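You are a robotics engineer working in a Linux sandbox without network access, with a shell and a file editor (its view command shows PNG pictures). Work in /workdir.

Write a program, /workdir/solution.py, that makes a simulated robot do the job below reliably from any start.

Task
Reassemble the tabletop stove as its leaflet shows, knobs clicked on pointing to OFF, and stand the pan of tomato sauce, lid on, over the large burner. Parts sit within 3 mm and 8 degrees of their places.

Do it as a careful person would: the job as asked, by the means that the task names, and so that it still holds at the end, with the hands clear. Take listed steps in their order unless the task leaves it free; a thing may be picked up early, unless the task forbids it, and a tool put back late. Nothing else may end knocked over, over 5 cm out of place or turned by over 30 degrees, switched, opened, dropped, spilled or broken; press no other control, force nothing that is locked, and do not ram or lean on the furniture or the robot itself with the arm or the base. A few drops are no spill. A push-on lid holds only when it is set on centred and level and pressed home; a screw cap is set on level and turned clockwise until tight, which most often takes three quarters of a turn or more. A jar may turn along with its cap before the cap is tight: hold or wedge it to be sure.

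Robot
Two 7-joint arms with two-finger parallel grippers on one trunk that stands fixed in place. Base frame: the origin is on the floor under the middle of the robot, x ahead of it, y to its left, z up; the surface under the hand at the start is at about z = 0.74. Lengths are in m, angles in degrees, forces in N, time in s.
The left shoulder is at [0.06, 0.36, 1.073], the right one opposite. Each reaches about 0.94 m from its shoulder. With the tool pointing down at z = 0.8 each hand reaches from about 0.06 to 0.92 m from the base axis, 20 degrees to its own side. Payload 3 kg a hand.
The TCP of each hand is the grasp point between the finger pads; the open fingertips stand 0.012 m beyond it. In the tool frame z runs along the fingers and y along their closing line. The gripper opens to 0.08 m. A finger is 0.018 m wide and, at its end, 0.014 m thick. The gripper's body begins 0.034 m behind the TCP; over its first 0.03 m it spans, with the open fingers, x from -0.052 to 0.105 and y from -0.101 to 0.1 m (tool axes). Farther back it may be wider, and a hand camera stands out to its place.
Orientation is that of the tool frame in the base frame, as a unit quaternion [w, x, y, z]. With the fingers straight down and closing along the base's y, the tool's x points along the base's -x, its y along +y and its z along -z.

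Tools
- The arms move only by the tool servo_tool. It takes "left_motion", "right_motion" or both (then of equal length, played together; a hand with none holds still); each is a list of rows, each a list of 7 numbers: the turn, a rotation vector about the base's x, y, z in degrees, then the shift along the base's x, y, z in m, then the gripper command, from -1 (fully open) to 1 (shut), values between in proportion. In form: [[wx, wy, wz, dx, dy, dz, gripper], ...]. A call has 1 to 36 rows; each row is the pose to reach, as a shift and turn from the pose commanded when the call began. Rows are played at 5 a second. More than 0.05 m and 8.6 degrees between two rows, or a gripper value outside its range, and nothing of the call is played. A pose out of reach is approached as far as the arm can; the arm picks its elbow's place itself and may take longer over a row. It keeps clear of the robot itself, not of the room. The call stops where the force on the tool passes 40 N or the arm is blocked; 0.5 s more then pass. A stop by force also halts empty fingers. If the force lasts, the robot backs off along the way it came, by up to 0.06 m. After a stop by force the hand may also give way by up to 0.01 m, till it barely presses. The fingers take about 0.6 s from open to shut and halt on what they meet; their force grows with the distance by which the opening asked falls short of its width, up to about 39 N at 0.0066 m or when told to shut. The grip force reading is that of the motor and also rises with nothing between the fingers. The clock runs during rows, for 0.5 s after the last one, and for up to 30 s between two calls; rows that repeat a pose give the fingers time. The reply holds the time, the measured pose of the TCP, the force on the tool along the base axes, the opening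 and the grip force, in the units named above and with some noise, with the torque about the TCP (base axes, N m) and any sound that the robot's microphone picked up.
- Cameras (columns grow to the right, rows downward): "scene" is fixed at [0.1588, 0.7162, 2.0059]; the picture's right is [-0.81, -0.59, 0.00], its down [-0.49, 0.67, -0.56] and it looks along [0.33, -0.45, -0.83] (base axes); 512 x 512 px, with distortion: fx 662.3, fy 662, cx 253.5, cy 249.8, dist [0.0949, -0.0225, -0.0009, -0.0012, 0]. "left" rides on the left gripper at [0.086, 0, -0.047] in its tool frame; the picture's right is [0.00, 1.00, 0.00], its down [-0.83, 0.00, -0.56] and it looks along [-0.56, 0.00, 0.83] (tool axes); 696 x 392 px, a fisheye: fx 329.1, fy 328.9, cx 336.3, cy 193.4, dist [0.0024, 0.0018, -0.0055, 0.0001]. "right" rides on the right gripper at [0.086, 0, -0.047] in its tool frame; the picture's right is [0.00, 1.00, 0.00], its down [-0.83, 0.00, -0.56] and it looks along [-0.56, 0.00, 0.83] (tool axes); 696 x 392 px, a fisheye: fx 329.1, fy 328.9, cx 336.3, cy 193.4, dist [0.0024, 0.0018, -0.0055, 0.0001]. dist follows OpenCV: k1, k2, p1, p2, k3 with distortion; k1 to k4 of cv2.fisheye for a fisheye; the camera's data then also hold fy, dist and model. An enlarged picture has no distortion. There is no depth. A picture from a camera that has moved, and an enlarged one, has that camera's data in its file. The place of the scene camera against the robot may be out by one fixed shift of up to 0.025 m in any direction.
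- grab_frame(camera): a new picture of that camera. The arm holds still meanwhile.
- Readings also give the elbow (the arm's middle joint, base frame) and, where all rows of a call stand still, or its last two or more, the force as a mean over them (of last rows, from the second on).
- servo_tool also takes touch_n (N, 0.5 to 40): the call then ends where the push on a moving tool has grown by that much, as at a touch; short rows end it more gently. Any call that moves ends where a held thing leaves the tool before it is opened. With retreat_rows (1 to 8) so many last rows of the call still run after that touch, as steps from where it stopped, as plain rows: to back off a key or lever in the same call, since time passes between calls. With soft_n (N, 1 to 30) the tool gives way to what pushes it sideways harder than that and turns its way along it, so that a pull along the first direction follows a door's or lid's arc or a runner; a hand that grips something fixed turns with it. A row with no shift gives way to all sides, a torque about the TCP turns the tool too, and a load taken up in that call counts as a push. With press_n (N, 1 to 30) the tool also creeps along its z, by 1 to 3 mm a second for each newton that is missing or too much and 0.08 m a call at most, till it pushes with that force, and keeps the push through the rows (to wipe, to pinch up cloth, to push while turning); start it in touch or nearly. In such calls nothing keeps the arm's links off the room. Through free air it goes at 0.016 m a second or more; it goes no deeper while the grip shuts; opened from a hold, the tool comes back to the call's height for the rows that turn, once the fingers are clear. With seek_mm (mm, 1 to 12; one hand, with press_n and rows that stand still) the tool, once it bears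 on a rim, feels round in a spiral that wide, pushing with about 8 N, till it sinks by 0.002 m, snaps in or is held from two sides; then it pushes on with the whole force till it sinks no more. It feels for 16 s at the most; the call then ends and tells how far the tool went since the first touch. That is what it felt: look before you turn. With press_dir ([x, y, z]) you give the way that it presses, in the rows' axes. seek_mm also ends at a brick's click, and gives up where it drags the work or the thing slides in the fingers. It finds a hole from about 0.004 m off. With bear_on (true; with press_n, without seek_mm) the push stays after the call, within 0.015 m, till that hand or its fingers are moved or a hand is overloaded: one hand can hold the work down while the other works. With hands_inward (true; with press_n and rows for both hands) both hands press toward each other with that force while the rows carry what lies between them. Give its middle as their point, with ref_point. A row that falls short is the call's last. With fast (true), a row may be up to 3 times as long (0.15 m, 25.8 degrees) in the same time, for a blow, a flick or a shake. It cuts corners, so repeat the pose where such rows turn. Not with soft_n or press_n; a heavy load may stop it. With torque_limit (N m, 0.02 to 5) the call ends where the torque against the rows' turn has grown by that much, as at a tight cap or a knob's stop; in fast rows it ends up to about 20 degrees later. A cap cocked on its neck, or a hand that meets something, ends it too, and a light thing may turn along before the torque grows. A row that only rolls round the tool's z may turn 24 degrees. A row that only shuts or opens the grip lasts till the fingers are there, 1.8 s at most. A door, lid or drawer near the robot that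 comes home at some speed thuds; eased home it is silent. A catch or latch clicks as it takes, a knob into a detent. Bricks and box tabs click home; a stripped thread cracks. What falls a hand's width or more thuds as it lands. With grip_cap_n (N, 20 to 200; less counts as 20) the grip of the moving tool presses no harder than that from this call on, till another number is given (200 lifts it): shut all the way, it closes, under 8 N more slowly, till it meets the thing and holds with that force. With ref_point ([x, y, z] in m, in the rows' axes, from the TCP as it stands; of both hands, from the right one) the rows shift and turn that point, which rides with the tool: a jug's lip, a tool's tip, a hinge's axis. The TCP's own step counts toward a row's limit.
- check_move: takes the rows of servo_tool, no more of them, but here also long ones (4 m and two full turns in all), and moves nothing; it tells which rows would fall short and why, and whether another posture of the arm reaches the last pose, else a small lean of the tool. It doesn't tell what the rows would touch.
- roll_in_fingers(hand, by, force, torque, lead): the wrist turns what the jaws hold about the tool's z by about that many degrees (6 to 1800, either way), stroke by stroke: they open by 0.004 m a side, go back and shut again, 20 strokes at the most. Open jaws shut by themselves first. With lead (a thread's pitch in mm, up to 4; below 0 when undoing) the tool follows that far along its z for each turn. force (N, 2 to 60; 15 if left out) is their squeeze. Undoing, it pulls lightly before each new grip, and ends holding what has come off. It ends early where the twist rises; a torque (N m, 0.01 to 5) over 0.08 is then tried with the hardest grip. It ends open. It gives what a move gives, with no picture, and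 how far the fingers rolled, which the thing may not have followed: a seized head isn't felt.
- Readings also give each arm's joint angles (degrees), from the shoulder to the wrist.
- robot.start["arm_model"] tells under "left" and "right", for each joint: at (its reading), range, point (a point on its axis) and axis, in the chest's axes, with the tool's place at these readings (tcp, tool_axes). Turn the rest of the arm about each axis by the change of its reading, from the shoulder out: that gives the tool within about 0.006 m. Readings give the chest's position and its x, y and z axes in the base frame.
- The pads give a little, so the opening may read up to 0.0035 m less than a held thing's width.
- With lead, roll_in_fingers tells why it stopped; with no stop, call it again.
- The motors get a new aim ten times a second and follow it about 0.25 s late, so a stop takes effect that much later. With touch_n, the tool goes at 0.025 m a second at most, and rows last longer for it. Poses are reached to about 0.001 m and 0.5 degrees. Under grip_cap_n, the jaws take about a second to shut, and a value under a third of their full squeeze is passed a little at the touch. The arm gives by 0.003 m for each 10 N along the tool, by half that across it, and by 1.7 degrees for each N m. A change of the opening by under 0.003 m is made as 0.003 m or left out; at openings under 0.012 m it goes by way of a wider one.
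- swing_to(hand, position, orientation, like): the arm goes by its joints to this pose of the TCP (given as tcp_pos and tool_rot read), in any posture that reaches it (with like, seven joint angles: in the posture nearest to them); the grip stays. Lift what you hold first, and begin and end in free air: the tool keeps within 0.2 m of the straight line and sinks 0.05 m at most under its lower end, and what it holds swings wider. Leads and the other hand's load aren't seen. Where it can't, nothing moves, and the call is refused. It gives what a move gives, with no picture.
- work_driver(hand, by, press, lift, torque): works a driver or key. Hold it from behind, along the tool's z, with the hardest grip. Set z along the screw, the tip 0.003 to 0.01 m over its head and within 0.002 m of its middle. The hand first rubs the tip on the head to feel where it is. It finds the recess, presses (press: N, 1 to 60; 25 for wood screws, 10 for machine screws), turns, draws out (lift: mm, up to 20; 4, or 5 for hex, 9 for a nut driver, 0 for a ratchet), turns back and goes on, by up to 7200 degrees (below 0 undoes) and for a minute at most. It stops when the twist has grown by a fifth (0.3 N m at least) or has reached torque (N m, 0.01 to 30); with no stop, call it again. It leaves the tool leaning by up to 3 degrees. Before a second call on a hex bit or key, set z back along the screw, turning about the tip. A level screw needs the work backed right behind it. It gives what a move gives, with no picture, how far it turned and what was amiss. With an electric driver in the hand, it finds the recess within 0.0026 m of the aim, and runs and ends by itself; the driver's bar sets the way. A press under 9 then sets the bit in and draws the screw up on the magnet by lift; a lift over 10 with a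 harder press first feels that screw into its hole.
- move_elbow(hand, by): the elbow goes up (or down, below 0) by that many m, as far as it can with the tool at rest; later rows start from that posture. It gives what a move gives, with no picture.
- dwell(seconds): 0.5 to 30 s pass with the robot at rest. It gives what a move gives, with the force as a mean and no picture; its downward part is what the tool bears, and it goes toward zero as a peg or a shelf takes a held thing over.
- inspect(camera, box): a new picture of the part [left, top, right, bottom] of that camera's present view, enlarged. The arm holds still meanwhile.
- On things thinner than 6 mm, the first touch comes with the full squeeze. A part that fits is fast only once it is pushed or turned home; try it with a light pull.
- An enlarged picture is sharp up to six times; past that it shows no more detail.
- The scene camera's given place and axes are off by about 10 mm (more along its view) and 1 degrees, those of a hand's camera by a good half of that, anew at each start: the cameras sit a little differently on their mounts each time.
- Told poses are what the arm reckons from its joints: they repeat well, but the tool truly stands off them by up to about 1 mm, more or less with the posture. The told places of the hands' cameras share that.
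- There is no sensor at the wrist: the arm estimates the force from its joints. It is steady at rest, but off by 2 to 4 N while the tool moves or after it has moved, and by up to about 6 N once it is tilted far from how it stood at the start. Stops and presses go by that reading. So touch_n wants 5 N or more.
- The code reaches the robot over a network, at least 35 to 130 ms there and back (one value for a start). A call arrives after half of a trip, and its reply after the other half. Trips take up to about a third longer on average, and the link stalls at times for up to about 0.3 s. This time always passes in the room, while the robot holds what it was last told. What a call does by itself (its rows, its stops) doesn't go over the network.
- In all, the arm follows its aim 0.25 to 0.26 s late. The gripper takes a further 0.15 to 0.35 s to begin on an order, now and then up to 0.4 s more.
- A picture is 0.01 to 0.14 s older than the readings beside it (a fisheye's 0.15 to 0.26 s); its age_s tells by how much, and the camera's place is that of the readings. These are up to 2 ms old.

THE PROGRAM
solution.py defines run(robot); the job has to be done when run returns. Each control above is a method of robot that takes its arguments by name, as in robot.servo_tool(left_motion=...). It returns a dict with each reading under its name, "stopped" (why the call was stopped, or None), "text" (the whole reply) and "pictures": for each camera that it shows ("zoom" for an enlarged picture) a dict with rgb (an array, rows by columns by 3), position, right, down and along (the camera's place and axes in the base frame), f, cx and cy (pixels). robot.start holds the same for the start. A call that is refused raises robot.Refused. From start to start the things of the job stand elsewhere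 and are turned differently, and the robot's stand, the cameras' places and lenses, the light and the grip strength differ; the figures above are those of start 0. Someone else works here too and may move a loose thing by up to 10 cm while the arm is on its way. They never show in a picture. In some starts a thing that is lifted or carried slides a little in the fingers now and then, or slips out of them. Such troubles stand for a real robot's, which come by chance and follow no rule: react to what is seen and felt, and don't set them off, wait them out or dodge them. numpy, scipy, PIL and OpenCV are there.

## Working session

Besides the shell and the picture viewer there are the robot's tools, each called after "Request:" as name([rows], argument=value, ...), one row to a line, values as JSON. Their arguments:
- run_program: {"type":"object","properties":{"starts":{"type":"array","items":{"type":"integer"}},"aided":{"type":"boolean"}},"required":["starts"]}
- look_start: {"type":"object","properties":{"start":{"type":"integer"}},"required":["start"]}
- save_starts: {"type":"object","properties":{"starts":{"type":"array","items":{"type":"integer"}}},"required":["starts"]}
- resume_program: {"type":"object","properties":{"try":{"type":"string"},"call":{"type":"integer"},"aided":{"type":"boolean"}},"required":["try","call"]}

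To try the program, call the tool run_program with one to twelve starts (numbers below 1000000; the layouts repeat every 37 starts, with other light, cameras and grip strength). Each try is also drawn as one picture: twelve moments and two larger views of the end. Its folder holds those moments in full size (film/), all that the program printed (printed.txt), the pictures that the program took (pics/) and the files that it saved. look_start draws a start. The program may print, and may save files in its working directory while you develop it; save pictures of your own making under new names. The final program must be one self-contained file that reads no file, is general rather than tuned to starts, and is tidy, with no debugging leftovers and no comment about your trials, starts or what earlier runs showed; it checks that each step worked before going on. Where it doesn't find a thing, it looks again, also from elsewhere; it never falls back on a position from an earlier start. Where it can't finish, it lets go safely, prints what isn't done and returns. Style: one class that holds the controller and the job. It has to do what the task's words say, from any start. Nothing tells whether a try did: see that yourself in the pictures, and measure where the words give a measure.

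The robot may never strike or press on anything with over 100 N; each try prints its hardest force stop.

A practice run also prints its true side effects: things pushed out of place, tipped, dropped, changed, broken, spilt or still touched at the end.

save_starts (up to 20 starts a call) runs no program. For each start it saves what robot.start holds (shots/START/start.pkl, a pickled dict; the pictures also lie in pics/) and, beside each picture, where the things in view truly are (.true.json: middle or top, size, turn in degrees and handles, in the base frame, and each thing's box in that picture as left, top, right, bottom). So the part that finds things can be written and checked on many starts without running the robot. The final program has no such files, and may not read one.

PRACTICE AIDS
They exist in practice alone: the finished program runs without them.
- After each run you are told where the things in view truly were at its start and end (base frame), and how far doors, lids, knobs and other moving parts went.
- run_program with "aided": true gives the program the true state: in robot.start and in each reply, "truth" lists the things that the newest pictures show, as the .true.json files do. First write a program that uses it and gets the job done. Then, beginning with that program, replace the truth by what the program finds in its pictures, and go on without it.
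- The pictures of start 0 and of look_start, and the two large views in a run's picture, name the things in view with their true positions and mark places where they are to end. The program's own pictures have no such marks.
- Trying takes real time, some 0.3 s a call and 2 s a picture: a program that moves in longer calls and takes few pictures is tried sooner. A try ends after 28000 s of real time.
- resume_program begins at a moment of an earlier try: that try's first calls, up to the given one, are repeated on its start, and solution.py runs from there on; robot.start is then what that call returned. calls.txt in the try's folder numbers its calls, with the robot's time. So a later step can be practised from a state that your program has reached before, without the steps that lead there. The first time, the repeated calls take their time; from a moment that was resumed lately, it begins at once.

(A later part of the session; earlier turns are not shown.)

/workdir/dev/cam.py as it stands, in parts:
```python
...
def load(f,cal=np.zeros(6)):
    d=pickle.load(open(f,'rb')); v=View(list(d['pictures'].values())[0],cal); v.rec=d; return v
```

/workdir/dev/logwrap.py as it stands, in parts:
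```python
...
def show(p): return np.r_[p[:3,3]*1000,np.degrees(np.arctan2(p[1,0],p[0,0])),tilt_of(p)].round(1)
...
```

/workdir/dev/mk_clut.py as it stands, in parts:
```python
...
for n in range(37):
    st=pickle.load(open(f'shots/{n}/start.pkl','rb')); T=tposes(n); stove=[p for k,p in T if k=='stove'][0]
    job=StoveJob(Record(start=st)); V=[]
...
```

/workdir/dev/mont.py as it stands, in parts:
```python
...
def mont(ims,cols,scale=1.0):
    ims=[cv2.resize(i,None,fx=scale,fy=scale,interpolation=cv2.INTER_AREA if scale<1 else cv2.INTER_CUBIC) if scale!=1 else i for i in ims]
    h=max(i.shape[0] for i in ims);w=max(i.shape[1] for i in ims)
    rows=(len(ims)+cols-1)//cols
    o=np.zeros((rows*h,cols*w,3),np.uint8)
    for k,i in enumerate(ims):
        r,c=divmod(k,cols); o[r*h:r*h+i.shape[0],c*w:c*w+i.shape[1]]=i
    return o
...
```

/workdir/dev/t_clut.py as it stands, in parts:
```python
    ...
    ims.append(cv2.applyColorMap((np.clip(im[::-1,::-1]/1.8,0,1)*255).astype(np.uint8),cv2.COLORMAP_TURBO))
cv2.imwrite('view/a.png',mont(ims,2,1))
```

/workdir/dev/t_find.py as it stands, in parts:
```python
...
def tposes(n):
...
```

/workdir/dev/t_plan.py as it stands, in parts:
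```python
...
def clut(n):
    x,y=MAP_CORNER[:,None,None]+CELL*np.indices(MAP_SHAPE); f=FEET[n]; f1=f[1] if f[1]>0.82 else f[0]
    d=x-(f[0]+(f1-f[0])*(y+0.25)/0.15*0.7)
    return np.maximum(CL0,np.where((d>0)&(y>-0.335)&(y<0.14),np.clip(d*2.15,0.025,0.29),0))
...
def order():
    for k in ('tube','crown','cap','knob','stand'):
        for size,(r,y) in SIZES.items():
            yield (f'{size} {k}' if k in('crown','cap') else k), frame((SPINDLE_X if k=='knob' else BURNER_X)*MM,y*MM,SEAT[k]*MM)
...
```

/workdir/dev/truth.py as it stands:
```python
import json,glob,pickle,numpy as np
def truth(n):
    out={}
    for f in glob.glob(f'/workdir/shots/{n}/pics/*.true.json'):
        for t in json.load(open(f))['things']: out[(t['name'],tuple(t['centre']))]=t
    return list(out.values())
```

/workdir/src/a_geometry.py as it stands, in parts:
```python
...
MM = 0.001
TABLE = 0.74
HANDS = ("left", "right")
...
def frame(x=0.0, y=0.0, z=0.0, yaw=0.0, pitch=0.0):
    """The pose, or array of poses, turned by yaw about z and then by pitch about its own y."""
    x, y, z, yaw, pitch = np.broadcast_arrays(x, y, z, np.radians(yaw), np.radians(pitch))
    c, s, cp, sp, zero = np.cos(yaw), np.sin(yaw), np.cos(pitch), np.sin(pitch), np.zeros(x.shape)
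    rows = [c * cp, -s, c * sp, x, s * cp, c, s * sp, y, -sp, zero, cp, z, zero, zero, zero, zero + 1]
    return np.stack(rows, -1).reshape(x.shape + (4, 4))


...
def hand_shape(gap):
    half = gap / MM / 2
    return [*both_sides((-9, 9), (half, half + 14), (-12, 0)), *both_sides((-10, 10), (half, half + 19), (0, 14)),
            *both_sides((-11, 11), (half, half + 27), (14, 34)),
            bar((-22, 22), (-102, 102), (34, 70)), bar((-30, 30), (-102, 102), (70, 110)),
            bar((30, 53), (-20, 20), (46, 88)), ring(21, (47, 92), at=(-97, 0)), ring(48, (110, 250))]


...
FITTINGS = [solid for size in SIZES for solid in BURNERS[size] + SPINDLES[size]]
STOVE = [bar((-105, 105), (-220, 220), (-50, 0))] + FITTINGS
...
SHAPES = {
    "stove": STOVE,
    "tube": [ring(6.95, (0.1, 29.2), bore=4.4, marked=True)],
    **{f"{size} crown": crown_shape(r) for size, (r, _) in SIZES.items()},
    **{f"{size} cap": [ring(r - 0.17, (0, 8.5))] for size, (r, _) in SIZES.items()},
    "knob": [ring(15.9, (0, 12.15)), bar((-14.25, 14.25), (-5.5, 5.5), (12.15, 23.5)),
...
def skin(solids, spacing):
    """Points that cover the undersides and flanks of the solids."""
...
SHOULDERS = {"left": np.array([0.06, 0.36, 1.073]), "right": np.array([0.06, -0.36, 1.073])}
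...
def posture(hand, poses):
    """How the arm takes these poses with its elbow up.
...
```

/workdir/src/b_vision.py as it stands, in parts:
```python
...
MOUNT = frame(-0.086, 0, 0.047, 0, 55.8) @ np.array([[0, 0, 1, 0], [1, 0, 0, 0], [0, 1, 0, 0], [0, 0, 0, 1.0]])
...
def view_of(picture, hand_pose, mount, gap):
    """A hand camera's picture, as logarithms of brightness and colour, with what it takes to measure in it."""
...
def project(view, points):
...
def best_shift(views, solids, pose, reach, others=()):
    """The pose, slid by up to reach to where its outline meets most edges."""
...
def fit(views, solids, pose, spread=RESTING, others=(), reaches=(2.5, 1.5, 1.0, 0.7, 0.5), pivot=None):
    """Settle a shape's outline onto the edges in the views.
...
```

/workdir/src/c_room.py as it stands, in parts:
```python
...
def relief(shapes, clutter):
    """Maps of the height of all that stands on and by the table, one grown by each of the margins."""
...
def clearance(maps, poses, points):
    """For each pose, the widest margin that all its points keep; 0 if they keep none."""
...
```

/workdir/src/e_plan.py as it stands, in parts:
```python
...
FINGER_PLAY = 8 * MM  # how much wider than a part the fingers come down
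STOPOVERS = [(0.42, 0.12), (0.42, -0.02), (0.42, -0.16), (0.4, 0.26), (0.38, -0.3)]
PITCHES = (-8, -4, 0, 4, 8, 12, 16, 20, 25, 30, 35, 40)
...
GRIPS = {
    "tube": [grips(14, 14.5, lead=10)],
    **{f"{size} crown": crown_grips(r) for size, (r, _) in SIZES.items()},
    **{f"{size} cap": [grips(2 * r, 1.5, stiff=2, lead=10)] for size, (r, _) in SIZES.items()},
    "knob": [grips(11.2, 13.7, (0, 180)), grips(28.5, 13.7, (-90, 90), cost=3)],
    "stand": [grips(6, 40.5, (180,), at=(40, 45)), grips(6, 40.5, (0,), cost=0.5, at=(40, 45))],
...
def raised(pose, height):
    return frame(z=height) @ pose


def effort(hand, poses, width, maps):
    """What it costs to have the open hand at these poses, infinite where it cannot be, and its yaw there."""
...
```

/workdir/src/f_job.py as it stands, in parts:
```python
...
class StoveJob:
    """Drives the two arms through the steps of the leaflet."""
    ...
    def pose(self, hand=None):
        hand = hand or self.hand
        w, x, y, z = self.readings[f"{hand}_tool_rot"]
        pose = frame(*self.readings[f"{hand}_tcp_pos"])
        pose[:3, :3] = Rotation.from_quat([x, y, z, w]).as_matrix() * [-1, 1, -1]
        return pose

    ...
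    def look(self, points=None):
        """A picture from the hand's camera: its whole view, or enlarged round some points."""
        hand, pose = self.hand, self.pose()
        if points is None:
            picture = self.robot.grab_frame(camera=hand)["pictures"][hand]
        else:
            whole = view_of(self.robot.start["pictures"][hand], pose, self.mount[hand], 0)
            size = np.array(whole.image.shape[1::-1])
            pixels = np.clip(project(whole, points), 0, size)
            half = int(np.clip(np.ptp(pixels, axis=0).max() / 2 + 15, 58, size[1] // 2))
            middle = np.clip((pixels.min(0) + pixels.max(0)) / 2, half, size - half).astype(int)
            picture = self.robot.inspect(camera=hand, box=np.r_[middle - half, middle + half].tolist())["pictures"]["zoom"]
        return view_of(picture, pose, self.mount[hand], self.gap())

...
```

```bash
cd /workdir && cat > dev/t_pan.py <<'EOF'
from t_plan import *
def setup(n):
    T=tposes(n); stove=[p for k,p in T if k=='stove'][0]; CL=clut(n)
    sh=[(STOVE,stove)]+[(SHAPES[k],stove@l) for k,l in order()]+[(SHAPES[k],p) for k,p in T if k=='lid']
    return stove,[p for k,p in T if k=='pan'][0],relief(sh,CL)
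def rng(h,x,y,z,maps):
    yaws=np.arange(-180,180,5); g=GRIPS['pan'][0]
    c,_=effort(h,frame(x,y,z,yaws)@g.poses[0],g.width,maps)
    ok=np.isfinite(c); out=[]
    for k in range(len(yaws)):
        if ok[k] and not ok[k-1]:
            e=k
            while ok[(e+1)%len(yaws)]: e+=1
            out.append((int(yaws[k]),int(yaws[e%len(yaws)])))
    return out if not ok.all() else 'all'
if __name__=='__main__':
  for n in range(0,37,2):
    stove,pan,maps=setup(n); tg=stove@frame(0.028,0.145,0.052,110)
    print(n,show(pan)[[0,1,3]].round(),'R',rng('right',*pan[:3,3],maps),'| target',show(tg)[[0,1,3]].round(),'R',rng('right',*tg[:3,3],maps),'L',rng('left',*tg[:3,3],maps))
  stove,pan,maps=setup(1)
  for x,y in STOPOVERS+[(0.38,0),(0.38,0.1),(0.5,0.25),(0.6,0.22),(0.5,-0.47)]: print(x,y,'R',rng('right',x,y,TABLE,maps),'L',rng('left',x,y,TABLE,maps))
  for y in (0,-0.145): p=stove@frame(0.028,y,0.052); print('stand',y,'R',rng('right',*p[:3,3],maps),'L',rng('left',*p[:3,3],maps))
EOF
python3 dev/t_pan.py
```

```text
0 [ 847. -435.  -96.] R [(-150, -115), (120, 135)] | target [651.  28. 106.] R [(-110, -40), (110, 175)] L [(-170, -95), (35, 115)]
2 [ 916. -441. -114.] R [(-150, -125)] | target [628.  32. 106.] R [(-110, -35), (105, 175)] L [(-170, -90), (30, 110)]
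4 [ 884. -458.  -90.] R [(-150, -125), (130, 140)] | target [632.  38. 103.] R [(-110, -35), (105, 175)] L [(-170, -90), (30, 110)]
6 [ 855. -454.  -88.] R [(-150, -125), (120, 135)] | target [629.  35. 104.] R [(-110, -35), (105, 175)] L [(-170, -90), (30, 110)]
8 [ 853. -452.  -92.] R [(-150, -125), (115, 125)] | target [647.  19. 111.] R [(-110, -40), (105, 175)] L [(-170, -95), (35, 110)]
10 [ 863. -455.  -97.] R [(-150, -125), (125, 135)] | target [645.  29. 109.] R [(-110, -40), (105, 175)] L [(-170, -95), (35, 110)]
12 [ 899. -448. -115.] R [(-150, -120), (135, 140)] | target [625.  44. 109.] R [(-105, -35), (105, -180)] L [(-170, -85), (25, 110)]
14 [ 907. -444. -100.] R [(-150, -120)] | target [611.  29. 111.] R [(-105, -30), (100, 175)] L [(-170, -85), (25, 110)]
16 [ 878. -426. -102.] R [(-150, -110), (130, 140)] | target [622.  39. 115.] R [(-105, -35), (105, -180)] L [(-170, -85), (25, 110)]
18 [ 822. -450.  -90.] R [(-150, -125), (110, 115)] | target [613.  41. 116.] R [(-105, -30), (105, -180)] L [(-170, -80), (25, 110)]
20 [ 910. -455.  -94.] R [(-155, -125)] | target [645.  38. 105.] R [(-110, -40), (110, 175)] L [(-170, -90), (35, 115)]
22 [ 875. -445. -110.] R [(-150, -120), (125, 140), (175, 175)] | target [617.  35. 112.] R [(-105, -30), (105, 175)] L [(-170, -85), (25, 110)]
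24 [ 865. -448.  -90.] R [(-150, -120), (120, 130)] | target [662.  17. 108.] R [(-110, -45), (110, 175)] L [(-170, -100), (40, 115)]
26 [ 854. -439.  -97.] R [(-150, -115), (120, 125)] | target [600.  27. 118.] R [(-105, -25), (100, 175)] L [(-175, -80), (20, 110)]
28 [ 906. -454. -122.] R [(-150, -125), (140, 140)] | target [650.  48. 113.] R [(-110, -45), (115, -180)] L [(-170, -90), (35, 115)]
30 [ 827. -453.  -91.] R [(-150, -125), (110, 135)] | target [633.  51. 109.] R [(-105, -40), (110, -180)] L [(-170, -85), (30, 115)]
32 [ 902. -469.  -99.] R [(-155, -135)] | target [670.  20. 111.] R [(-110, -45), (110, 175)] L [(-170, -100), (45, 115)]
34 [ 908. -454. -109.] R [(-155, -125), (140, 140)] | target [613.  30. 112.] R [(-105, -30), (100, 175)] L [(-170, -85), (25, 110)]
36 [ 920. -442. -117.] R [(-155, -125)] | target [643.  38. 106.] R [(-110, -40), (110, 175)] L [(-170, -90), (35, 115)]
0.42 0.12 R [(90, -175)] L [(-155, -110), (30, 85)]
0.42 -0.02 R [(85, 165)] L [(-170, -110)]
0.42 -0.16 R [(110, 145)] L [(170, -110)]
0.4 0.26 R [(-80, -15), (140, -160)] L [(-130, 100)]
0.38 -0.3 R [(-105, -55), (95, 125)] L [(155, -150)]
0.38 0 R [(75, 170)] L [(-170, -95), (75, 75)]
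0.38 0.1 R [(40, -175)] L [(-155, -95), (40, 80)]
0.5 0.25 R [(145, -165)] L [(-135, -135), (-25, 105)]
0.6 0.22 R [(145, -175)] L [(-15, 115)]
0.5 -0.47 R [(-135, -135), (-45, 5)] L [(140, 150)]
stand 0 R [(-120, -15), (60, 165)] L [(40, 105), (175, -125)]
stand -0.145 R [(-130, 150)] L [(60, 100), (160, -160)]
```

```bash
cd /workdir && cat > dev/t_counter.py <<'EOF'
from t_find import *
ims=[]
for n in (0,2,8,20,28,32):
    st=pickle.load(open(f'shots/{n}/start.pkl','rb')); T=tposes(n); stove=[p for k,p in T if k=='stove'][0]
    job=StoveJob(Record(start=st))
    v=view_of(st['pictures']['right'],job.pose('right'),MOUNT,0.08)
    g=best_shift([v],FITTINGS,stove,0.02); f=fit([v],STOVE,g,(0.008,0.008,0.008,0.7,0.7,0.7),reaches=(6,5,4,2.5,1.5,1))
    v.camera=stove@inv(f.pose)@v.camera
    im=((v.rgb[...,::-1]/255.)**0.55*255).astype(np.uint8).copy()
    xs=np.arange(0.5,1.08,0.03)
    for y,z,c in((-0.68,0.74,(0,255,0)),(-0.68,0.92,(255,0,255))):
        for q in project(v,np.c_[xs,xs*0+y,xs*0+z]): cv2.circle(im,tuple(int(x) for x in q),1,c,-1)
    im=im[::-1,::-1][:,380:].copy(); cv2.putText(im,str(n),(4,22),0,0.7,(0,255,255),2); ims.append(im)
cv2.imwrite('view/a.png',mont(ims,3,1.4))
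EOF
python3 dev/t_counter.py
```

```text
(no output)
```

View /workdir/view/a.png

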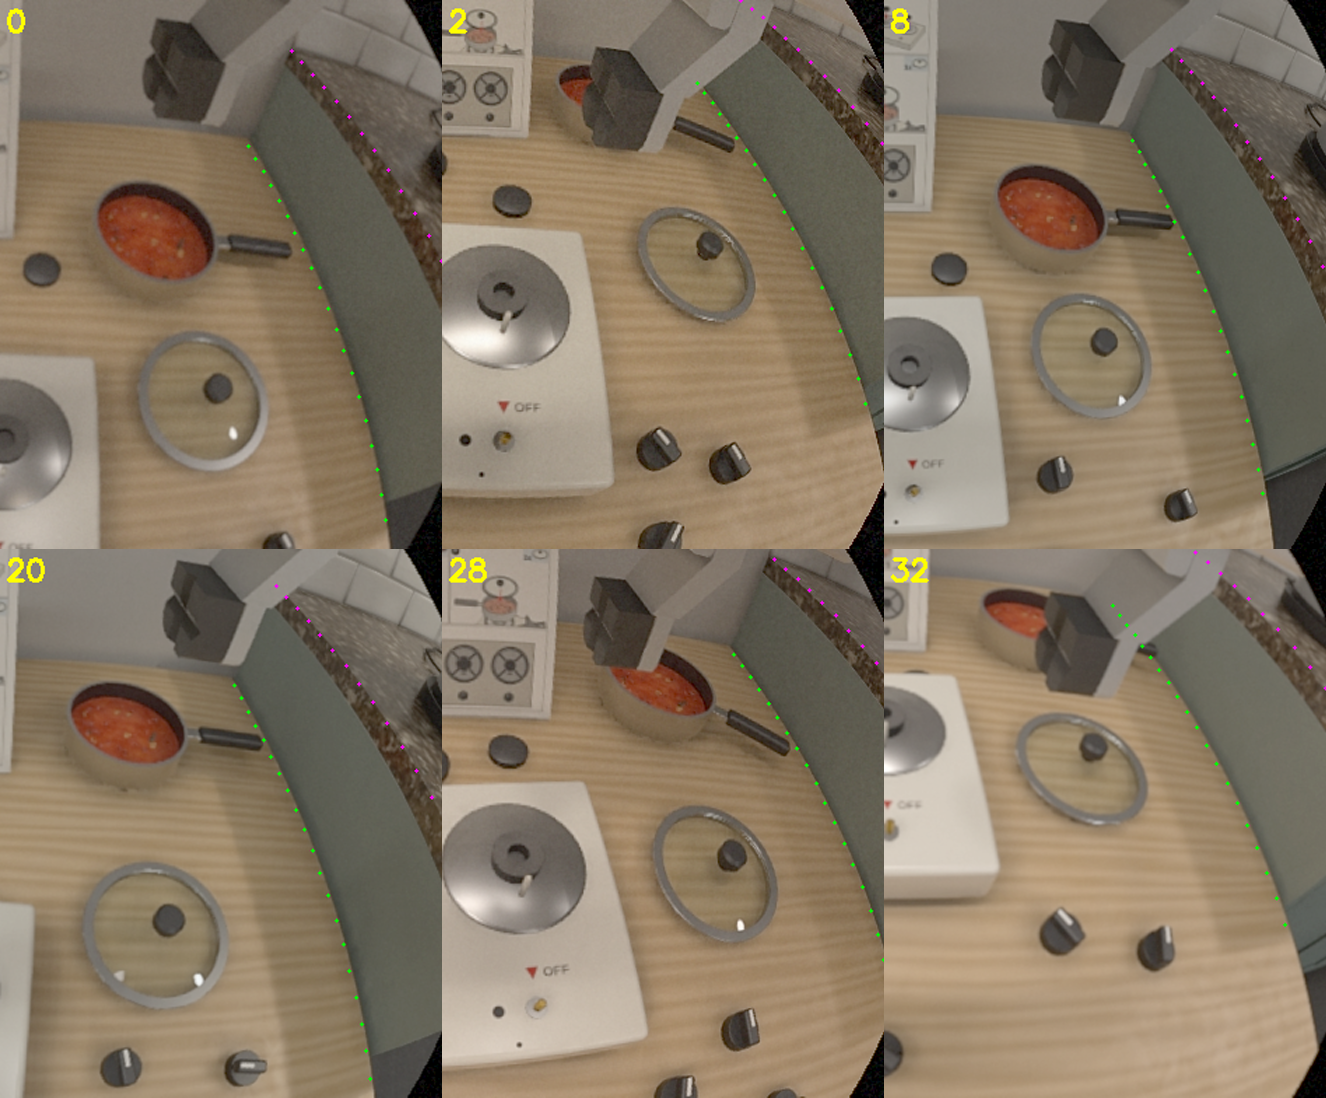

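```bash
cd /workdir && cat >> src/e_plan.py <<'EOF'


def plan_swing(pan, turn, maps, maps_with_pan):
    """The best way to push the pan's handle round by an angle with shut fingers: the hand and its poses."""
    side = np.sign(turn)
    radius, slant, pitch = (np.ravel(values) for values in np.meshgrid(
        np.arange(100, 165, 10) * MM, np.arange(-50, 51, 10), PITCHES[2:]))
    # The fingers' lowest edge passes 8 mm under the handle's top, 4 mm clear of its side.
    clear = (13 + 14 * abs(np.sin(np.radians(slant))) + 8 * np.tan(np.radians(pitch))) * MM
    ways = frame(radius, -side * clear, 33 * MM, side * 90 + slant, pitch) @ frame(-9 * MM, 0, 12 * MM)
    poses = pan @ frame(yaw=np.linspace(0, turn + 2 * side, 6)) @ ways[:, None]
    best = Record(cost=np.inf)
    for hand in HANDS:
        cost, yaw = effort(hand, poses, -FINGER_PLAY, maps)
        cost = cost.max(1) + 20 * (0.16 - radius) + abs(slant) / 40
        cost[abs(np.diff(yaw)).max(1) > 90] = np.inf
        cost[clearance(maps_with_pan, raised(poses[:, 0], 8 * MM), skin(hand_shape(0), 4 * MM)) == 0] = np.inf
        if cost.min() < best.cost:
            best = Record(cost=cost.min(), hand=hand, poses=poses[cost.argmin()], dbg=(radius[cost.argmin()], slant[cost.argmin()], pitch[cost.argmin()], np.isfinite(cost).sum()))
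    return best
EOF
cat > dev/t_swing.py <<'EOF'
from t_pan import *
for n in range(37):
    T=tposes(n); stove=[p for k,p in T if k=='stove'][0]; CL=clut(n); pan=[p for k,p in T if k=='pan'][0]
    sh=[(STOVE,stove)]+[(SHAPES[k],stove@l) for k,l in order()]+[(SHAPES[k],p) for k,p in T if k=='lid']
    maps=relief(sh,CL); m2=relief(sh+[(SHAPES['pan'],pan)],CL); g=GRIPS['pan'][0]
    turns=np.arange(-60,61,3); c=effort('right',pan@frame(yaw=turns)@g.poses[0],g.width,maps)[0]+abs(turns)/60
    t=turns[c.argmin()]; o=plan_swing(pan,t,maps,m2) if t else Record(cost=0,dbg='')
    print(n,show(pan)[[0,1,3]].round(),t,round(c.min(),1),round(o.cost,1),np.round(getattr(o,'dbg',0) or 0,2))
EOF
python3 dev/t_swing.py
```

```text
0 [ 847. -435.  -96.] -27 0.6 1.1 [  0.12   0.    12.   162.  ]
1 [ 897. -440. -107.] -18 0.5 1.2 [  0.16 -40.    40.   105.  ]
2 [ 916. -441. -114.] -15 0.4 1.1 [  0.16 -30.    35.   103.  ]
3 [ 826. -457.  -91.] -39 0.9 1.6 [ 0.1  0.   8.  76. ]
4 [ 884. -458.  -90.] -42 1.0 2.6 [ 0.1  0.  25.  16. ]
5 [ 888. -436. -102.] -21 0.5 1.3 [  0.13   0.    20.   102.  ]
6 [ 855. -454.  -88.] -42 1.0 1.9 [  0.11 -10.    20.    59.  ]
7 [ 859. -433. -100.] -24 0.6 1.1 [  0.13   0.    12.   166.  ]
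8 [ 853. -452.  -92.] -36 0.9 1.5 [ 0.11  0.   16.   80.  ]
9 [ 884. -466. -110.] -30 0.8 1.7 [ 0.1  0.  20.  78. ]
10 [ 863. -455.  -97.] -33 0.8 1.6 [ 0.1  0.  16.  79. ]
11 [ 852. -462.  -93.] -42 1.0 1.7 [ 0.1  0.  16.  59. ]
12 [ 899. -448. -115.] -15 0.4 1.1 [  0.12   0.    16.   149.  ]
13 [ 892. -443. -108.] -21 0.5 1.3 [  0.13 -10.    20.   122.  ]
14 [ 907. -444. -100.] -27 0.6 2.2 [  0.14 -30.    40.    25.  ]
15 [ 893. -437. -109.] -15 0.4 1.2 [  0.13 -10.    20.   144.  ]
16 [ 878. -426. -102.] -18 0.5 1.0 [  0.13   0.    16.   162.  ]
17 [ 838. -468.  -97.] -39 1.1 2.1 [  0.1 -20.   16.   53. ]
18 [ 822. -450.  -90.] -36 0.9 1.5 [ 0.11  0.    8.   96.  ]
19 [ 924. -451. -114.] -18 0.5 1.2 [  0.16 -30.    40.    56.  ]
20 [ 910. -455.  -94.] -42 0.9 inf 0
21 [ 900. -434. -109.] -15 0.4 1.1 [  0.13   0.    20.   129.  ]
22 [ 875. -445. -110.] -18 0.5 1.2 [  0.12   0.    16.   182.  ]
23 [ 846. -460.  -99.] -33 0.8 1.6 [ 0.1  0.  12.  82. ]
24 [ 865. -448.  -90.] -36 0.9 1.9 [ 0.11  0.   20.   64.  ]
25 [ 839. -451.  -94.] -36 0.8 1.4 [  0.11   0.    12.   101.  ]
26 [ 854. -439.  -97.] -30 0.7 1.2 [  0.12   0.    12.   141.  ]
27 [ 818. -453.  -91.] -36 0.9 1.5 [ 0.1  0.   8.  95. ]
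28 [ 906. -454. -122.] -12 0.4 1.0 [  0.13   0.    16.   175.  ]
29 [ 871. -444. -101.] -27 0.6 1.3 [  0.12   0.    16.   120.  ]
30 [ 827. -453.  -91.] -36 0.9 1.5 [ 0.1  0.   8.  90. ]
31 [ 918. -438. -112.] -18 0.5 1.2 [  0.16 -30.    35.    80.  ]
32 [ 902. -469.  -99.] -42 1.0 2.7 [  0.1 -10.   30.   11. ]
33 [ 870. -444. -101.] -27 0.6 1.3 [  0.12   0.    16.   119.  ]
34 [ 908. -454. -109.] -27 0.6 1.6 [  0.14 -30.    35.    55.  ]
35 [ 863. -442. -106.] -21 0.5 1.1 [  0.12   0.    12.   182.  ]
36 [ 920. -442. -117.] -12 0.4 1.0 [  0.16 -30.    40.   115.  ]
```

```bash
cd /workdir && sed -i 's|cost = cost.max(1) + 20 \* (0.16 - radius) + abs(slant) / 40|cost = cost.max(1) + 15 * (0.16 - radius) + abs(slant) / 40 + pitch / 50|' src/e_plan.py && cat > /tmp/d.py <<'EOF'
import sys; sys.path.insert(0,'/workdir/dev')
from t_pan import *
for n in (20,):
    T=tposes(n); stove=[p for k,p in T if k=='stove'][0]; CL=clut(n); pan=[p for k,p in T if k=='pan'][0]
    sh=[(STOVE,stove)]+[(SHAPES[k],stove@l) for k,l in order()]+[(SHAPES[k],p) for k,p in T if k=='lid']
    maps=relief(sh,CL); m2=relief(sh+[(SHAPES['pan'],pan)],CL)
    for t in (-42,-21,-10):
        o=plan_swing(pan,t,maps,m2); print(t,o.cost,getattr(o,'dbg',0))
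    side=-1
    radius, slant, pitch = (np.ravel(values) for values in np.meshgrid(np.arange(90, 165, 10) * MM, np.arange(-50, 51, 10), (25,28,31,34,37,40)))
    clear = (13 + 14 * abs(np.sin(np.radians(slant))) + 8 * np.tan(np.radians(pitch))) * MM
    ways = pan@frame(radius, -side * clear, 33 * MM, side * 90 + slant, pitch) @ frame(-9 * MM, 0, 12 * MM)
    a=posture('right',ways); c=clearance(m2,raised(ways,0.008),skin(hand_shape(0),0.004))
    for i in np.argsort(-a.slack)[:14]: print(radius[i],slant[i],pitch[i],a.slack[i].round(2),norm(a.wrist[i]-SHOULDERS['right']).round(4),c[i])
EOF
python3 /tmp/d.py
```

```text
-42 inf 0
-21 inf 0
-10 inf 0
0.09 0 34 0.26 0.7134 0.004
0.09 -10 34 0.11 0.7149 0.007
0.1 0 34 0.11 0.7149 0.004
0.12 0 37 0.08 0.7147 0.0
0.09 -20 37 0.08 0.7152 0.004
0.1 -10 34 -0.03 0.7163 0.007
0.12 -10 37 -0.03 0.7157 0.0
0.1 -20 37 -0.04 0.7164 0.004
0.11 0 34 -0.06 0.7166 0.004
0.13 0 37 -0.06 0.7166 0.0
0.11 0 37 -0.07 0.713 0.004
0.13 -10 37 -0.14 0.7174 0.0
0.11 -20 37 -0.17 0.7177 0.004
0.11 -10 37 -0.17 0.714 0.004
```

```bash
cd /workdir && ls -la . src dev bak && wc -l src/* && cat dev/build.sh dev/logwrap.py && cat src/a_geometry.py
```

```text
.:
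total 100
drwxr-xr-x 10 agent agent  4096 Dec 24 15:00 .
drwxr-xr-x 22 root  root   4096 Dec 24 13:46 ..
drwxr-xr-x  3 agent agent  4096 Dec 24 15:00 bak
drwxr-xr-x  2 agent agent  4096 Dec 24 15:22 dev
drwxr-xr-x  2 agent agent  4096 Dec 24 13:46 pics
drwxr-xr-x 13 agent agent  4096 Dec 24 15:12 runs
drwxr-xr-x 39 agent agent  4096 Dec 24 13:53 shots
-rw-r--r--  1 agent agent 60684 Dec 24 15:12 solution.py
drwxr-xr-x  2 agent agent  4096 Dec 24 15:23 src
drwxr-xr-x  3 agent agent  4096 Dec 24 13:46 start0
drwxr-xr-x  2 agent agent  4096 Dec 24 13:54 view

bak:
total 12
drwxr-xr-x  3 agent agent 4096 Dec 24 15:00 .
drwxr-xr-x 10 agent agent 4096 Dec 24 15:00 ..
drwxr-xr-x  2 agent agent 4096 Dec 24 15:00 src_1500

dev:
total 164
drwxr-xr-x  2 agent agent 4096 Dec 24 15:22 .
drwxr-xr-x 10 agent agent 4096 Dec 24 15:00 ..
-rw-r--r--  1 agent agent 2694 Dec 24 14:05 ba.py
-rw-r--r--  1 agent agent 3744 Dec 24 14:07 base.py
-rwxr-xr-x  1 agent agent  241 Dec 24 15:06 build.sh
-rw-r--r--  1 agent agent  447 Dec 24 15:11 calls.py
-rw-r--r--  1 agent agent 1701 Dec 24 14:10 cam.py
-rw-r--r--  1 agent agent  817 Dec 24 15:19 cmd.py
-rw-r--r--  1 agent agent 1007 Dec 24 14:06 conv.py
-rw-r--r--  1 agent agent 2433 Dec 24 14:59 feet.pkl
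-rw-r--r--  1 agent agent 1877 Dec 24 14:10 geo1.py
-rw-r--r--  1 agent agent 1929 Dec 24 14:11 geo2.py
-rw-r--r--  1 agent agent 1481 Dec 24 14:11 geo3.py
-rw-r--r--  1 agent agent 1405 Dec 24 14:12 geo4.py
-rw-r--r--  1 agent agent 1254 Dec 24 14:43 lib.py
-rw-r--r--  1 agent agent 1229 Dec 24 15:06 logwrap.py
-rw-r--r--  1 agent agent  949 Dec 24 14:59 mk_clut.py
-rw-r--r--  1 agent agent  716 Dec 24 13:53 mont.py
-rw-r--r--  1 agent agent  278 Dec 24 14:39 mount1_left.pkl
-rw-r--r--  1 agent agent  278 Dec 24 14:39 mount1_right.pkl
-rw-r--r--  1 agent agent  278 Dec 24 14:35 mountref1_left.pkl
-rw-r--r--  1 agent agent  278 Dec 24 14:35 mountref1_right.pkl
-rw-r--r--  1 agent agent 5273 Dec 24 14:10 shape.py
-rw-r--r--  1 agent agent 1795 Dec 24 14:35 t_ba.py
-rw-r--r--  1 agent agent  977 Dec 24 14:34 t_cal.py
-rw-r--r--  1 agent agent  676 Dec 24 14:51 t_clut.py
-rw-r--r--  1 agent agent  836 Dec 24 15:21 t_counter.py
-rw-r--r--  1 agent agent 1426 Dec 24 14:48 t_find.py
-rw-r--r--  1 agent agent 2452 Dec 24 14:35 t_fit.py
-rw-r--r--  1 agent agent  583 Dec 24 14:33 t_ik.py
-rw-r--r--  1 agent agent 1266 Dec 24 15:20 t_pan.py
-rw-r--r--  1 agent agent 1623 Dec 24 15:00 t_plan.py
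-rw-r--r--  1 agent agent 1260 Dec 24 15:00 t_plan2.py
-rw-r--r--  1 agent agent 5930 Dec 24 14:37 t_shape.py
-rw-r--r--  1 agent agent 4009 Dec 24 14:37 t_shape2.py
-rw-r--r--  1 agent agent  455 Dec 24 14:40 t_stove.py
-rw-r--r--  1 agent agent  640 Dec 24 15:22 t_swing.py
-rw-r--r--  1 agent agent  402 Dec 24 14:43 t_view.py
-rw-r--r--  1 agent agent  240 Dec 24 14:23 truth.py

src:
total 76
drwxr-xr-x  2 agent agent  4096 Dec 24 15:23 .
drwxr-xr-x 10 agent agent  4096 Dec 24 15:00 ..
-rw-r--r--  1 agent agent 12189 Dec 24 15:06 a_geometry.py
-rw-r--r--  1 agent agent  9073 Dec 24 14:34 b_vision.py
-rw-r--r--  1 agent agent  3144 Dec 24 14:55 c_room.py
-rw-r--r--  1 agent agent  7141 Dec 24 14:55 d_find.py
-rw-r--r--  1 agent agent  6314 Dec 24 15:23 e_plan.py
-rw-r--r--  1 agent agent 22883 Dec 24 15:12 f_job.py
  260 src/a_geometry.py
  166 src/b_vision.py
   63 src/c_room.py
  127 src/d_find.py
  114 src/e_plan.py
  424 src/f_job.py
 1154 total
#!/bin/bash
cd /workdir
if [ "$1" = clean ]; then cat src/[a-z]_*.py | grep -v '# dbg$' > solution.py; else cat src/[a-z]_*.py dev/logwrap.py > solution.py; fi
python3 -c "import ast;ast.parse(open('solution.py').read())"; wc -l solution.py


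# ---- development only: log of the calls
_run = run
np.set_printoptions(suppress=True, precision=3, linewidth=200, legacy="1.25")
def show(p): return np.r_[p[:3,3]*1000,np.degrees(np.arctan2(p[1,0],p[0,0])),tilt_of(p)].round(1)
_calls = []
def log(*a):
    with open("dbg.txt", "a") as f: print(f"[{len(_calls)}]", *a, file=f)
def run(robot):
    import pickle, traceback
    log = _calls
    class Logged:
        start = robot.start
        Refused = robot.Refused
        def __getattr__(self, name):
            def call(**kw):
                try:
                    r = getattr(robot, name)(**kw)
                except robot.Refused as e:
                    log.append((name, kw, {"refused": str(e)})); raise
                s = dict(r)
                s["pictures"] = {c: {k: v for k, v in p.items() if k != "rgb"} for c, p in r.get("pictures", {}).items()}
                log.append((name, kw, s))
                return r
            return call
    try:
        _run(Logged())
    except Exception:
        import traceback
        with open('dbg.txt','a') as f: traceback.print_exc(file=f)
        print(traceback.format_exc()[-300:])
    finally:
        pickle.dump((robot.start, log), open("log.pkl", "wb"))
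"""Reassemble the tabletop stove as its leaflet shows and stand the lidded pan over the large burner.

Every part is found and measured with the hand cameras, by fitting the outline of its shape to
the pictures. Poses are 4 x 4 matrices in the base frame; lengths are in m, angles in degrees.
A hand's frame sits at its TCP, with z toward the wrist, y along the closing line and the camera
on its -x side. A stance is a hand's pose as (x, y, z, yaw, pitch).
"""
from itertools import pairwise, product
from types import SimpleNamespace as Record

import cv2
import numpy as np
from numpy.linalg import inv, norm
from scipy.optimize import least_squares, linear_sum_assignment
from scipy.spatial.transform import Rotation

MM = 0.001
TABLE = 0.74
HANDS = ("left", "right")


# ---------------------------------------------------------------- poses

def frame(x=0.0, y=0.0, z=0.0, yaw=0.0, pitch=0.0):
    """The pose, or array of poses, turned by yaw about z and then by pitch about its own y."""
    x, y, z, yaw, pitch = np.broadcast_arrays(x, y, z, np.radians(yaw), np.radians(pitch))
    c, s, cp, sp, zero = np.cos(yaw), np.sin(yaw), np.cos(pitch), np.sin(pitch), np.zeros(x.shape)
    rows = [c * cp, -s, c * sp, x, s * cp, c, s * sp, y, -sp, zero, cp, z, zero, zero, zero, zero + 1]
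    return np.stack(rows, -1).reshape(x.shape + (4, 4))


def stance_of(pose):
    yaw = np.arctan2(-pose[..., 0, 1], pose[..., 1, 1])
    pitch = np.arctan2(-pose[..., 2, 0], pose[..., 2, 2])
    return np.concatenate([pose[..., :3, 3], np.degrees(np.stack([yaw, pitch], -1))], -1)


def frame_of(stance):
    return frame(*np.moveaxis(stance, -1, 0))


def twisted(twist):
    """The pose given by a shift and a rotation vector (radians)."""
    pose = frame(*twist[:3])
    pose[:3, :3] = Rotation.from_rotvec(twist[3:]).as_matrix()
    return pose


def twist_of(pose):
    return np.r_[pose[:3, 3], Rotation.from_matrix(pose[:3, :3]).as_rotvec()]


def apply(pose, points):
    """The points as placed by a pose, or by each of an array of poses."""
    shift = pose[:3, 3] if pose.ndim == 2 else pose[..., None, :3, 3]
    return points @ np.swapaxes(pose[..., :3, :3], -1, -2) + shift


def unit(vectors):
    return vectors / (norm(vectors, axis=-1, keepdims=True) + 1e-12)


def wrap(angle, period=360):
    return (angle + period / 2) % period - period / 2


def tilt_of(pose):
    return np.degrees(np.arccos(np.clip(pose[2, 2], -1, 1)))


# ---------------------------------------------------------------- shapes (their measures in mm)

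def ring(radius, z, bore=0.0, top=None, at=(0, 0), marked=False):
    """An upright cylinder, cone or tube. The edges of a marked solid show inside the outline too."""
    return Record(radius=radius * MM, top=(top or radius) * MM, bore=bore * MM, z=np.multiply(z, MM),
                  pose=frame(at[0] * MM, at[1] * MM), marked=marked)


def bar(x, y, z, turn=0.0, marked=False):
    return Record(radius=None, x=np.multiply(x, MM), y=np.multiply(y, MM), z=np.multiply(z, MM),
                  pose=frame(yaw=turn), marked=marked)


def both_sides(x, y, z, **options):
    return [bar(x, y, z, **options), bar(x, (-y[1], -y[0]), z, **options)]


def placed(solids, pose):
    return [Record(**{**vars(solid), "pose": pose @ solid.pose}) for solid in solids]


def crown_shape(r):
    return [ring(r, (0, 14), bore=7.7, marked=True), ring(r - 6.9, (14, 18.6), bore=7.7, top=r - 7.8, marked=True),
            *both_sides((-r - 8.7, 1 - r), (3.3, 6.1), (0, 5.3), marked=True)]


def burner_shape(r, y):
    return [ring(52.4, (1.6, 1.6), at=(BURNER_X, y), marked=True),
            ring(r - 2.05, (4.1, 15.1), bore=7.4, at=(BURNER_X, y), marked=True),
            ring(2.25, (3.7, 27.5), at=(BURNER_X - r - 5.5, y), marked=True)]


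def spindle_shape(y):
    return [ring(7, (1.6, 1.6), at=(SPINDLE_X, y), marked=True), ring(2.92, (1.6, 13), at=(SPINDLE_X, y), marked=True),
            ring(3.85, (0, 0), at=(-74.1, y + 23.9), marked=True), ring(1.7, (0, 0), at=(-95.85, y + 13.5), marked=True)]


def hand_shape(gap):
    half = gap / MM / 2
    return [*both_sides((-9, 9), (half, half + 14), (-12, 0)), *both_sides((-10, 10), (half, half + 19), (0, 14)),
            *both_sides((-11, 11), (half, half + 27), (14, 34)),
            bar((-22, 22), (-102, 102), (34, 70)), bar((-30, 30), (-102, 102), (70, 110)),
            bar((30, 53), (-20, 20), (46, 88)), ring(21, (47, 92), at=(-97, 0)), ring(48, (110, 250))]


# The stove's frame lies in the middle of its top, with x toward its rear.
STOVE_HEIGHT = 50 * MM
BURNER_X, SPINDLE_X = 28, -74
SIZES = {"large": (30, 145), "medium": (25, 0), "small": (20, -145)}  # radius of the crown, y of the burner
BURNERS = {size: burner_shape(r, y) for size, (r, y) in SIZES.items()}
SPINDLES = {size: spindle_shape(y) for size, (r, y) in SIZES.items()}
FITTINGS = [solid for size in SIZES for solid in BURNERS[size] + SPINDLES[size]]
STOVE = [bar((-105, 105), (-220, 220), (-50, 0))] + FITTINGS

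# A part's frame lies in the middle of its underside.
SHAPES = {
    "stove": STOVE,
    "tube": [ring(6.95, (0.1, 29.2), bore=4.4, marked=True)],
    **{f"{size} crown": crown_shape(r) for size, (r, _) in SIZES.items()},
    **{f"{size} cap": [ring(r - 0.17, (0, 8.5))] for size, (r, _) in SIZES.items()},
    "knob": [ring(15.9, (0, 12.15)), bar((-14.25, 14.25), (-5.5, 5.5), (12.15, 23.5)),
             bar((0, 13.1), (-1.6, 1.6), (25, 25), marked=True)],
    "stand": [ring(60.35, (0, 6.9), bore=53.7)] + [
        bar(x, (-2.8, 2.8), z, turn) for turn in (45, 135, 225, 315)
        for x, z in (((54.6, 61), (6.9, 47)), ((18.4, 57.4), (44.4, 51)))],
    "pan": [ring(70.95, (21.4, 44.5), bore=66.7, marked=True), ring(68, (0, 21.4), top=70.95),
            bar((71, 91.5), (-8, 8), (35, 36.5)), bar((91.5, 178.7), (-9, 9), (28, 41))],
    "lid": [ring(71.55, (4.2, 8.1), bore=62.2), ring(13.75, (25.2, 36.8))],
}


def edges(solids, eye=None, spacing=2 * MM):
    """Points along the edges of the solids, their tangents, and whether they are marked."""
    points, tangents, marked = [], [], []
    for solid in solids:
        lines, circles = [], []
        if solid.radius:
            circles = [(solid.radius, solid.z[0]), (solid.top, solid.z[1])]
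            circles += [(solid.bore, z) for z in solid.z if solid.bore]
            if eye is not None:
                x, y, _ = apply(inv(solid.pose), eye)
                spread = np.arccos(min(1, solid.radius / np.hypot(x, y)))
                for angle in np.arctan2(y, x) + np.array([-spread, spread]):
                    lines.append([(r * np.cos(angle), r * np.sin(angle), z) for r, z in circles[:2]])
        else:
            lines += [[(x, y, z) for x in solid.x] for y in solid.y for z in solid.z]
            lines += [[(x, y, z) for y in solid.y] for x in solid.x for z in solid.z]
            lines += [[(x, y, z) for z in solid.z] for x in solid.x for y in solid.y]
        own = []
        for r, z in dict.fromkeys(circles):
            angle = np.linspace(0, 2 * np.pi, int(np.clip(2 * np.pi * r / spacing, 20, 96)), endpoint=False)
            c, s = np.cos(angle), np.sin(angle)
            own.append(np.c_[r * c, r * s, z + 0 * c, -s, c, 0 * c])
        for start, end in np.array(lines):
            count = min(int(norm(end - start) / spacing + 0.5), 24)
            steps = (np.arange(count)[:, None] + 0.5) / max(count, 1)
            own.append(np.c_[start + steps * (end - start), np.tile(unit(end - start), (count, 1))])
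        own = np.vstack(own)
        points.append(apply(solid.pose, own[:, :3]))
        tangents.append(own[:, 3:] @ solid.pose[:3, :3].T)
        marked.append(np.full(len(own), solid.marked))
    return np.vstack(points), np.vstack(tangents), np.concatenate(marked)


def first_hit(solids, eye, points):
    """How far the rays from the eye through the points run before they meet a solid."""
    def slab(start, way, limits):
        return np.sort([(limits[0] - start) / way, (limits[1] - start) / way], 0)

    def disc(start, way, radius):
        a, b = (way[:, :2] ** 2).sum(1), way[:, :2] @ start[:2]
        square = b * b - a * (start[:2] @ start[:2] - radius ** 2)
        root = np.sqrt(np.maximum(square, 0))
        return np.where(square > 0, [(-b - root) / a, (root - b) / a], [[np.inf], [-np.inf]])

    rays, nearest = unit(points - eye), np.full(len(points), np.inf)
    for solid in solids:
        start, way = (eye - solid.pose[:3, 3]) @ solid.pose[:3, :3], rays @ solid.pose[:3, :3] + 1e-12
        spans = [slab(start[2], way[:, 2], solid.z)]
        if solid.radius:
            spans.append(disc(start, way, min(solid.radius, solid.top)))
        else:
            spans += [slab(start[0], way[:, 0], solid.x), slab(start[1], way[:, 1], solid.y)]
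        enter, leave = np.max(spans, 0)[0], np.min(spans, 0)[1]
        if solid.radius and solid.bore:
            into, out = disc(start, way, solid.bore)
            enter = np.where((into < enter) & (enter < out), out, enter)
        nearest = np.minimum(nearest, np.where((0 < enter) & (enter <= leave), enter, np.inf))
    return nearest


def skin(solids, spacing):
    """Points that cover the undersides and flanks of the solids."""
    points = []
    for solid in solids:
        limits = [(-solid.radius, solid.radius)] * 2 if solid.radius else [solid.x, solid.y]
        step = spacing * (1 + solid.z[0] / 0.04) if solid.z[0] > 0 else spacing
        axes = [np.linspace(low, high, int((high - low) / step) + 2) for low, high in [*limits, solid.z]]
        grid = np.stack(np.meshgrid(*axes, indexing="ij"), -1)
        outer = np.ones(grid.shape[:3], bool)
        outer[1:-1, 1:-1, 1:] = False
        own = grid[outer]
        if solid.radius:
            own[:, :2] = unit(own[:, :2]) * abs(own[:, :2]).max(1, keepdims=True)
        points.append(apply(solid.pose, own))
    return np.vstack(points)


# ---------------------------------------------------------------- the arms

SHOULDERS = {"left": np.array([0.06, 0.36, 1.073]), "right": np.array([0.06, -0.36, 1.073])}
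WRIST_TURN = {"left": (-209, 119), "right": (-119, 209)}  # of the hand's yaw against the forearm
UPPER_ARM, FOREARM, FOREARM_BEND = 0.3266, 0.3928, np.radians(12)


def posture(hand, poses):
    """How the arm takes these poses with its elbow up.

    Gives the hand's yaw counted the way the wrist turns, the places of wrist and elbow, and the
    slack: the least distance from a limit of the arm, in steps of 10 mm or 8 degrees.
    """
    shoulder, up, stance = SHOULDERS[hand], poses[..., :3, 2], stance_of(poses)
    flange = poses[..., :3, 3] + 0.207 * up
    offset = unit((flange - shoulder) * [1, 1, 0])
    upright = abs(stance[..., 4]) < 3
    for _ in range(6):
        wrist = flange - 0.088 * offset - shoulder
        reach, level = norm(wrist, axis=-1), unit(wrist * [1, 1, 0])
        bend = np.arccos(np.clip((reach ** 2 + FOREARM ** 2 - UPPER_ARM ** 2) / (2 * reach * FOREARM), -1, 1))
        slope = (np.arcsin(wrist[..., 2] / reach) - bend)[..., None]
        forearm = level * np.cos(slope - FOREARM_BEND) + np.sin(slope - FOREARM_BEND) * [0, 0, 1]
        along = (forearm * up).sum(-1)
        offset = np.where(upright[..., None], level, unit(forearm - along[..., None] * up))
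    elbow = shoulder + wrist - FOREARM * (level * np.cos(slope) + np.sin(slope) * [0, 0, 1])
    low, high = WRIST_TURN[hand]
    middle = (low + high) / 2
    turn = -np.degrees(np.arctan2((offset * poses[..., :3, 1]).sum(-1), (offset * poses[..., :3, 0]).sum(-1)))
    turn = middle + wrap(turn - middle)
    heading = np.degrees(np.arctan2(level[..., 1], level[..., 0])) + turn
    kink = np.where(upright, 90, np.degrees(np.arccos(np.clip(-along, -1, 1))))
    outward = np.where((offset * level).sum(-1) > 0.2, np.inf, -1)
    slack = np.min([(0.716 - reach) / 0.01, (reach - 0.235) / 0.01, (high - 4 - turn) / 8, (turn - low - 4) / 8,
                    (kink - 22) / 8, outward], 0)
    return Record(yaw=heading + wrap(stance[..., 3] - heading), wrist=shoulder + wrist, elbow=elbow, slack=slack)


def stance_for(hand, pose):
    stance = stance_of(pose)
    stance[..., 3] = posture(hand, pose).yaw
    return stance
```

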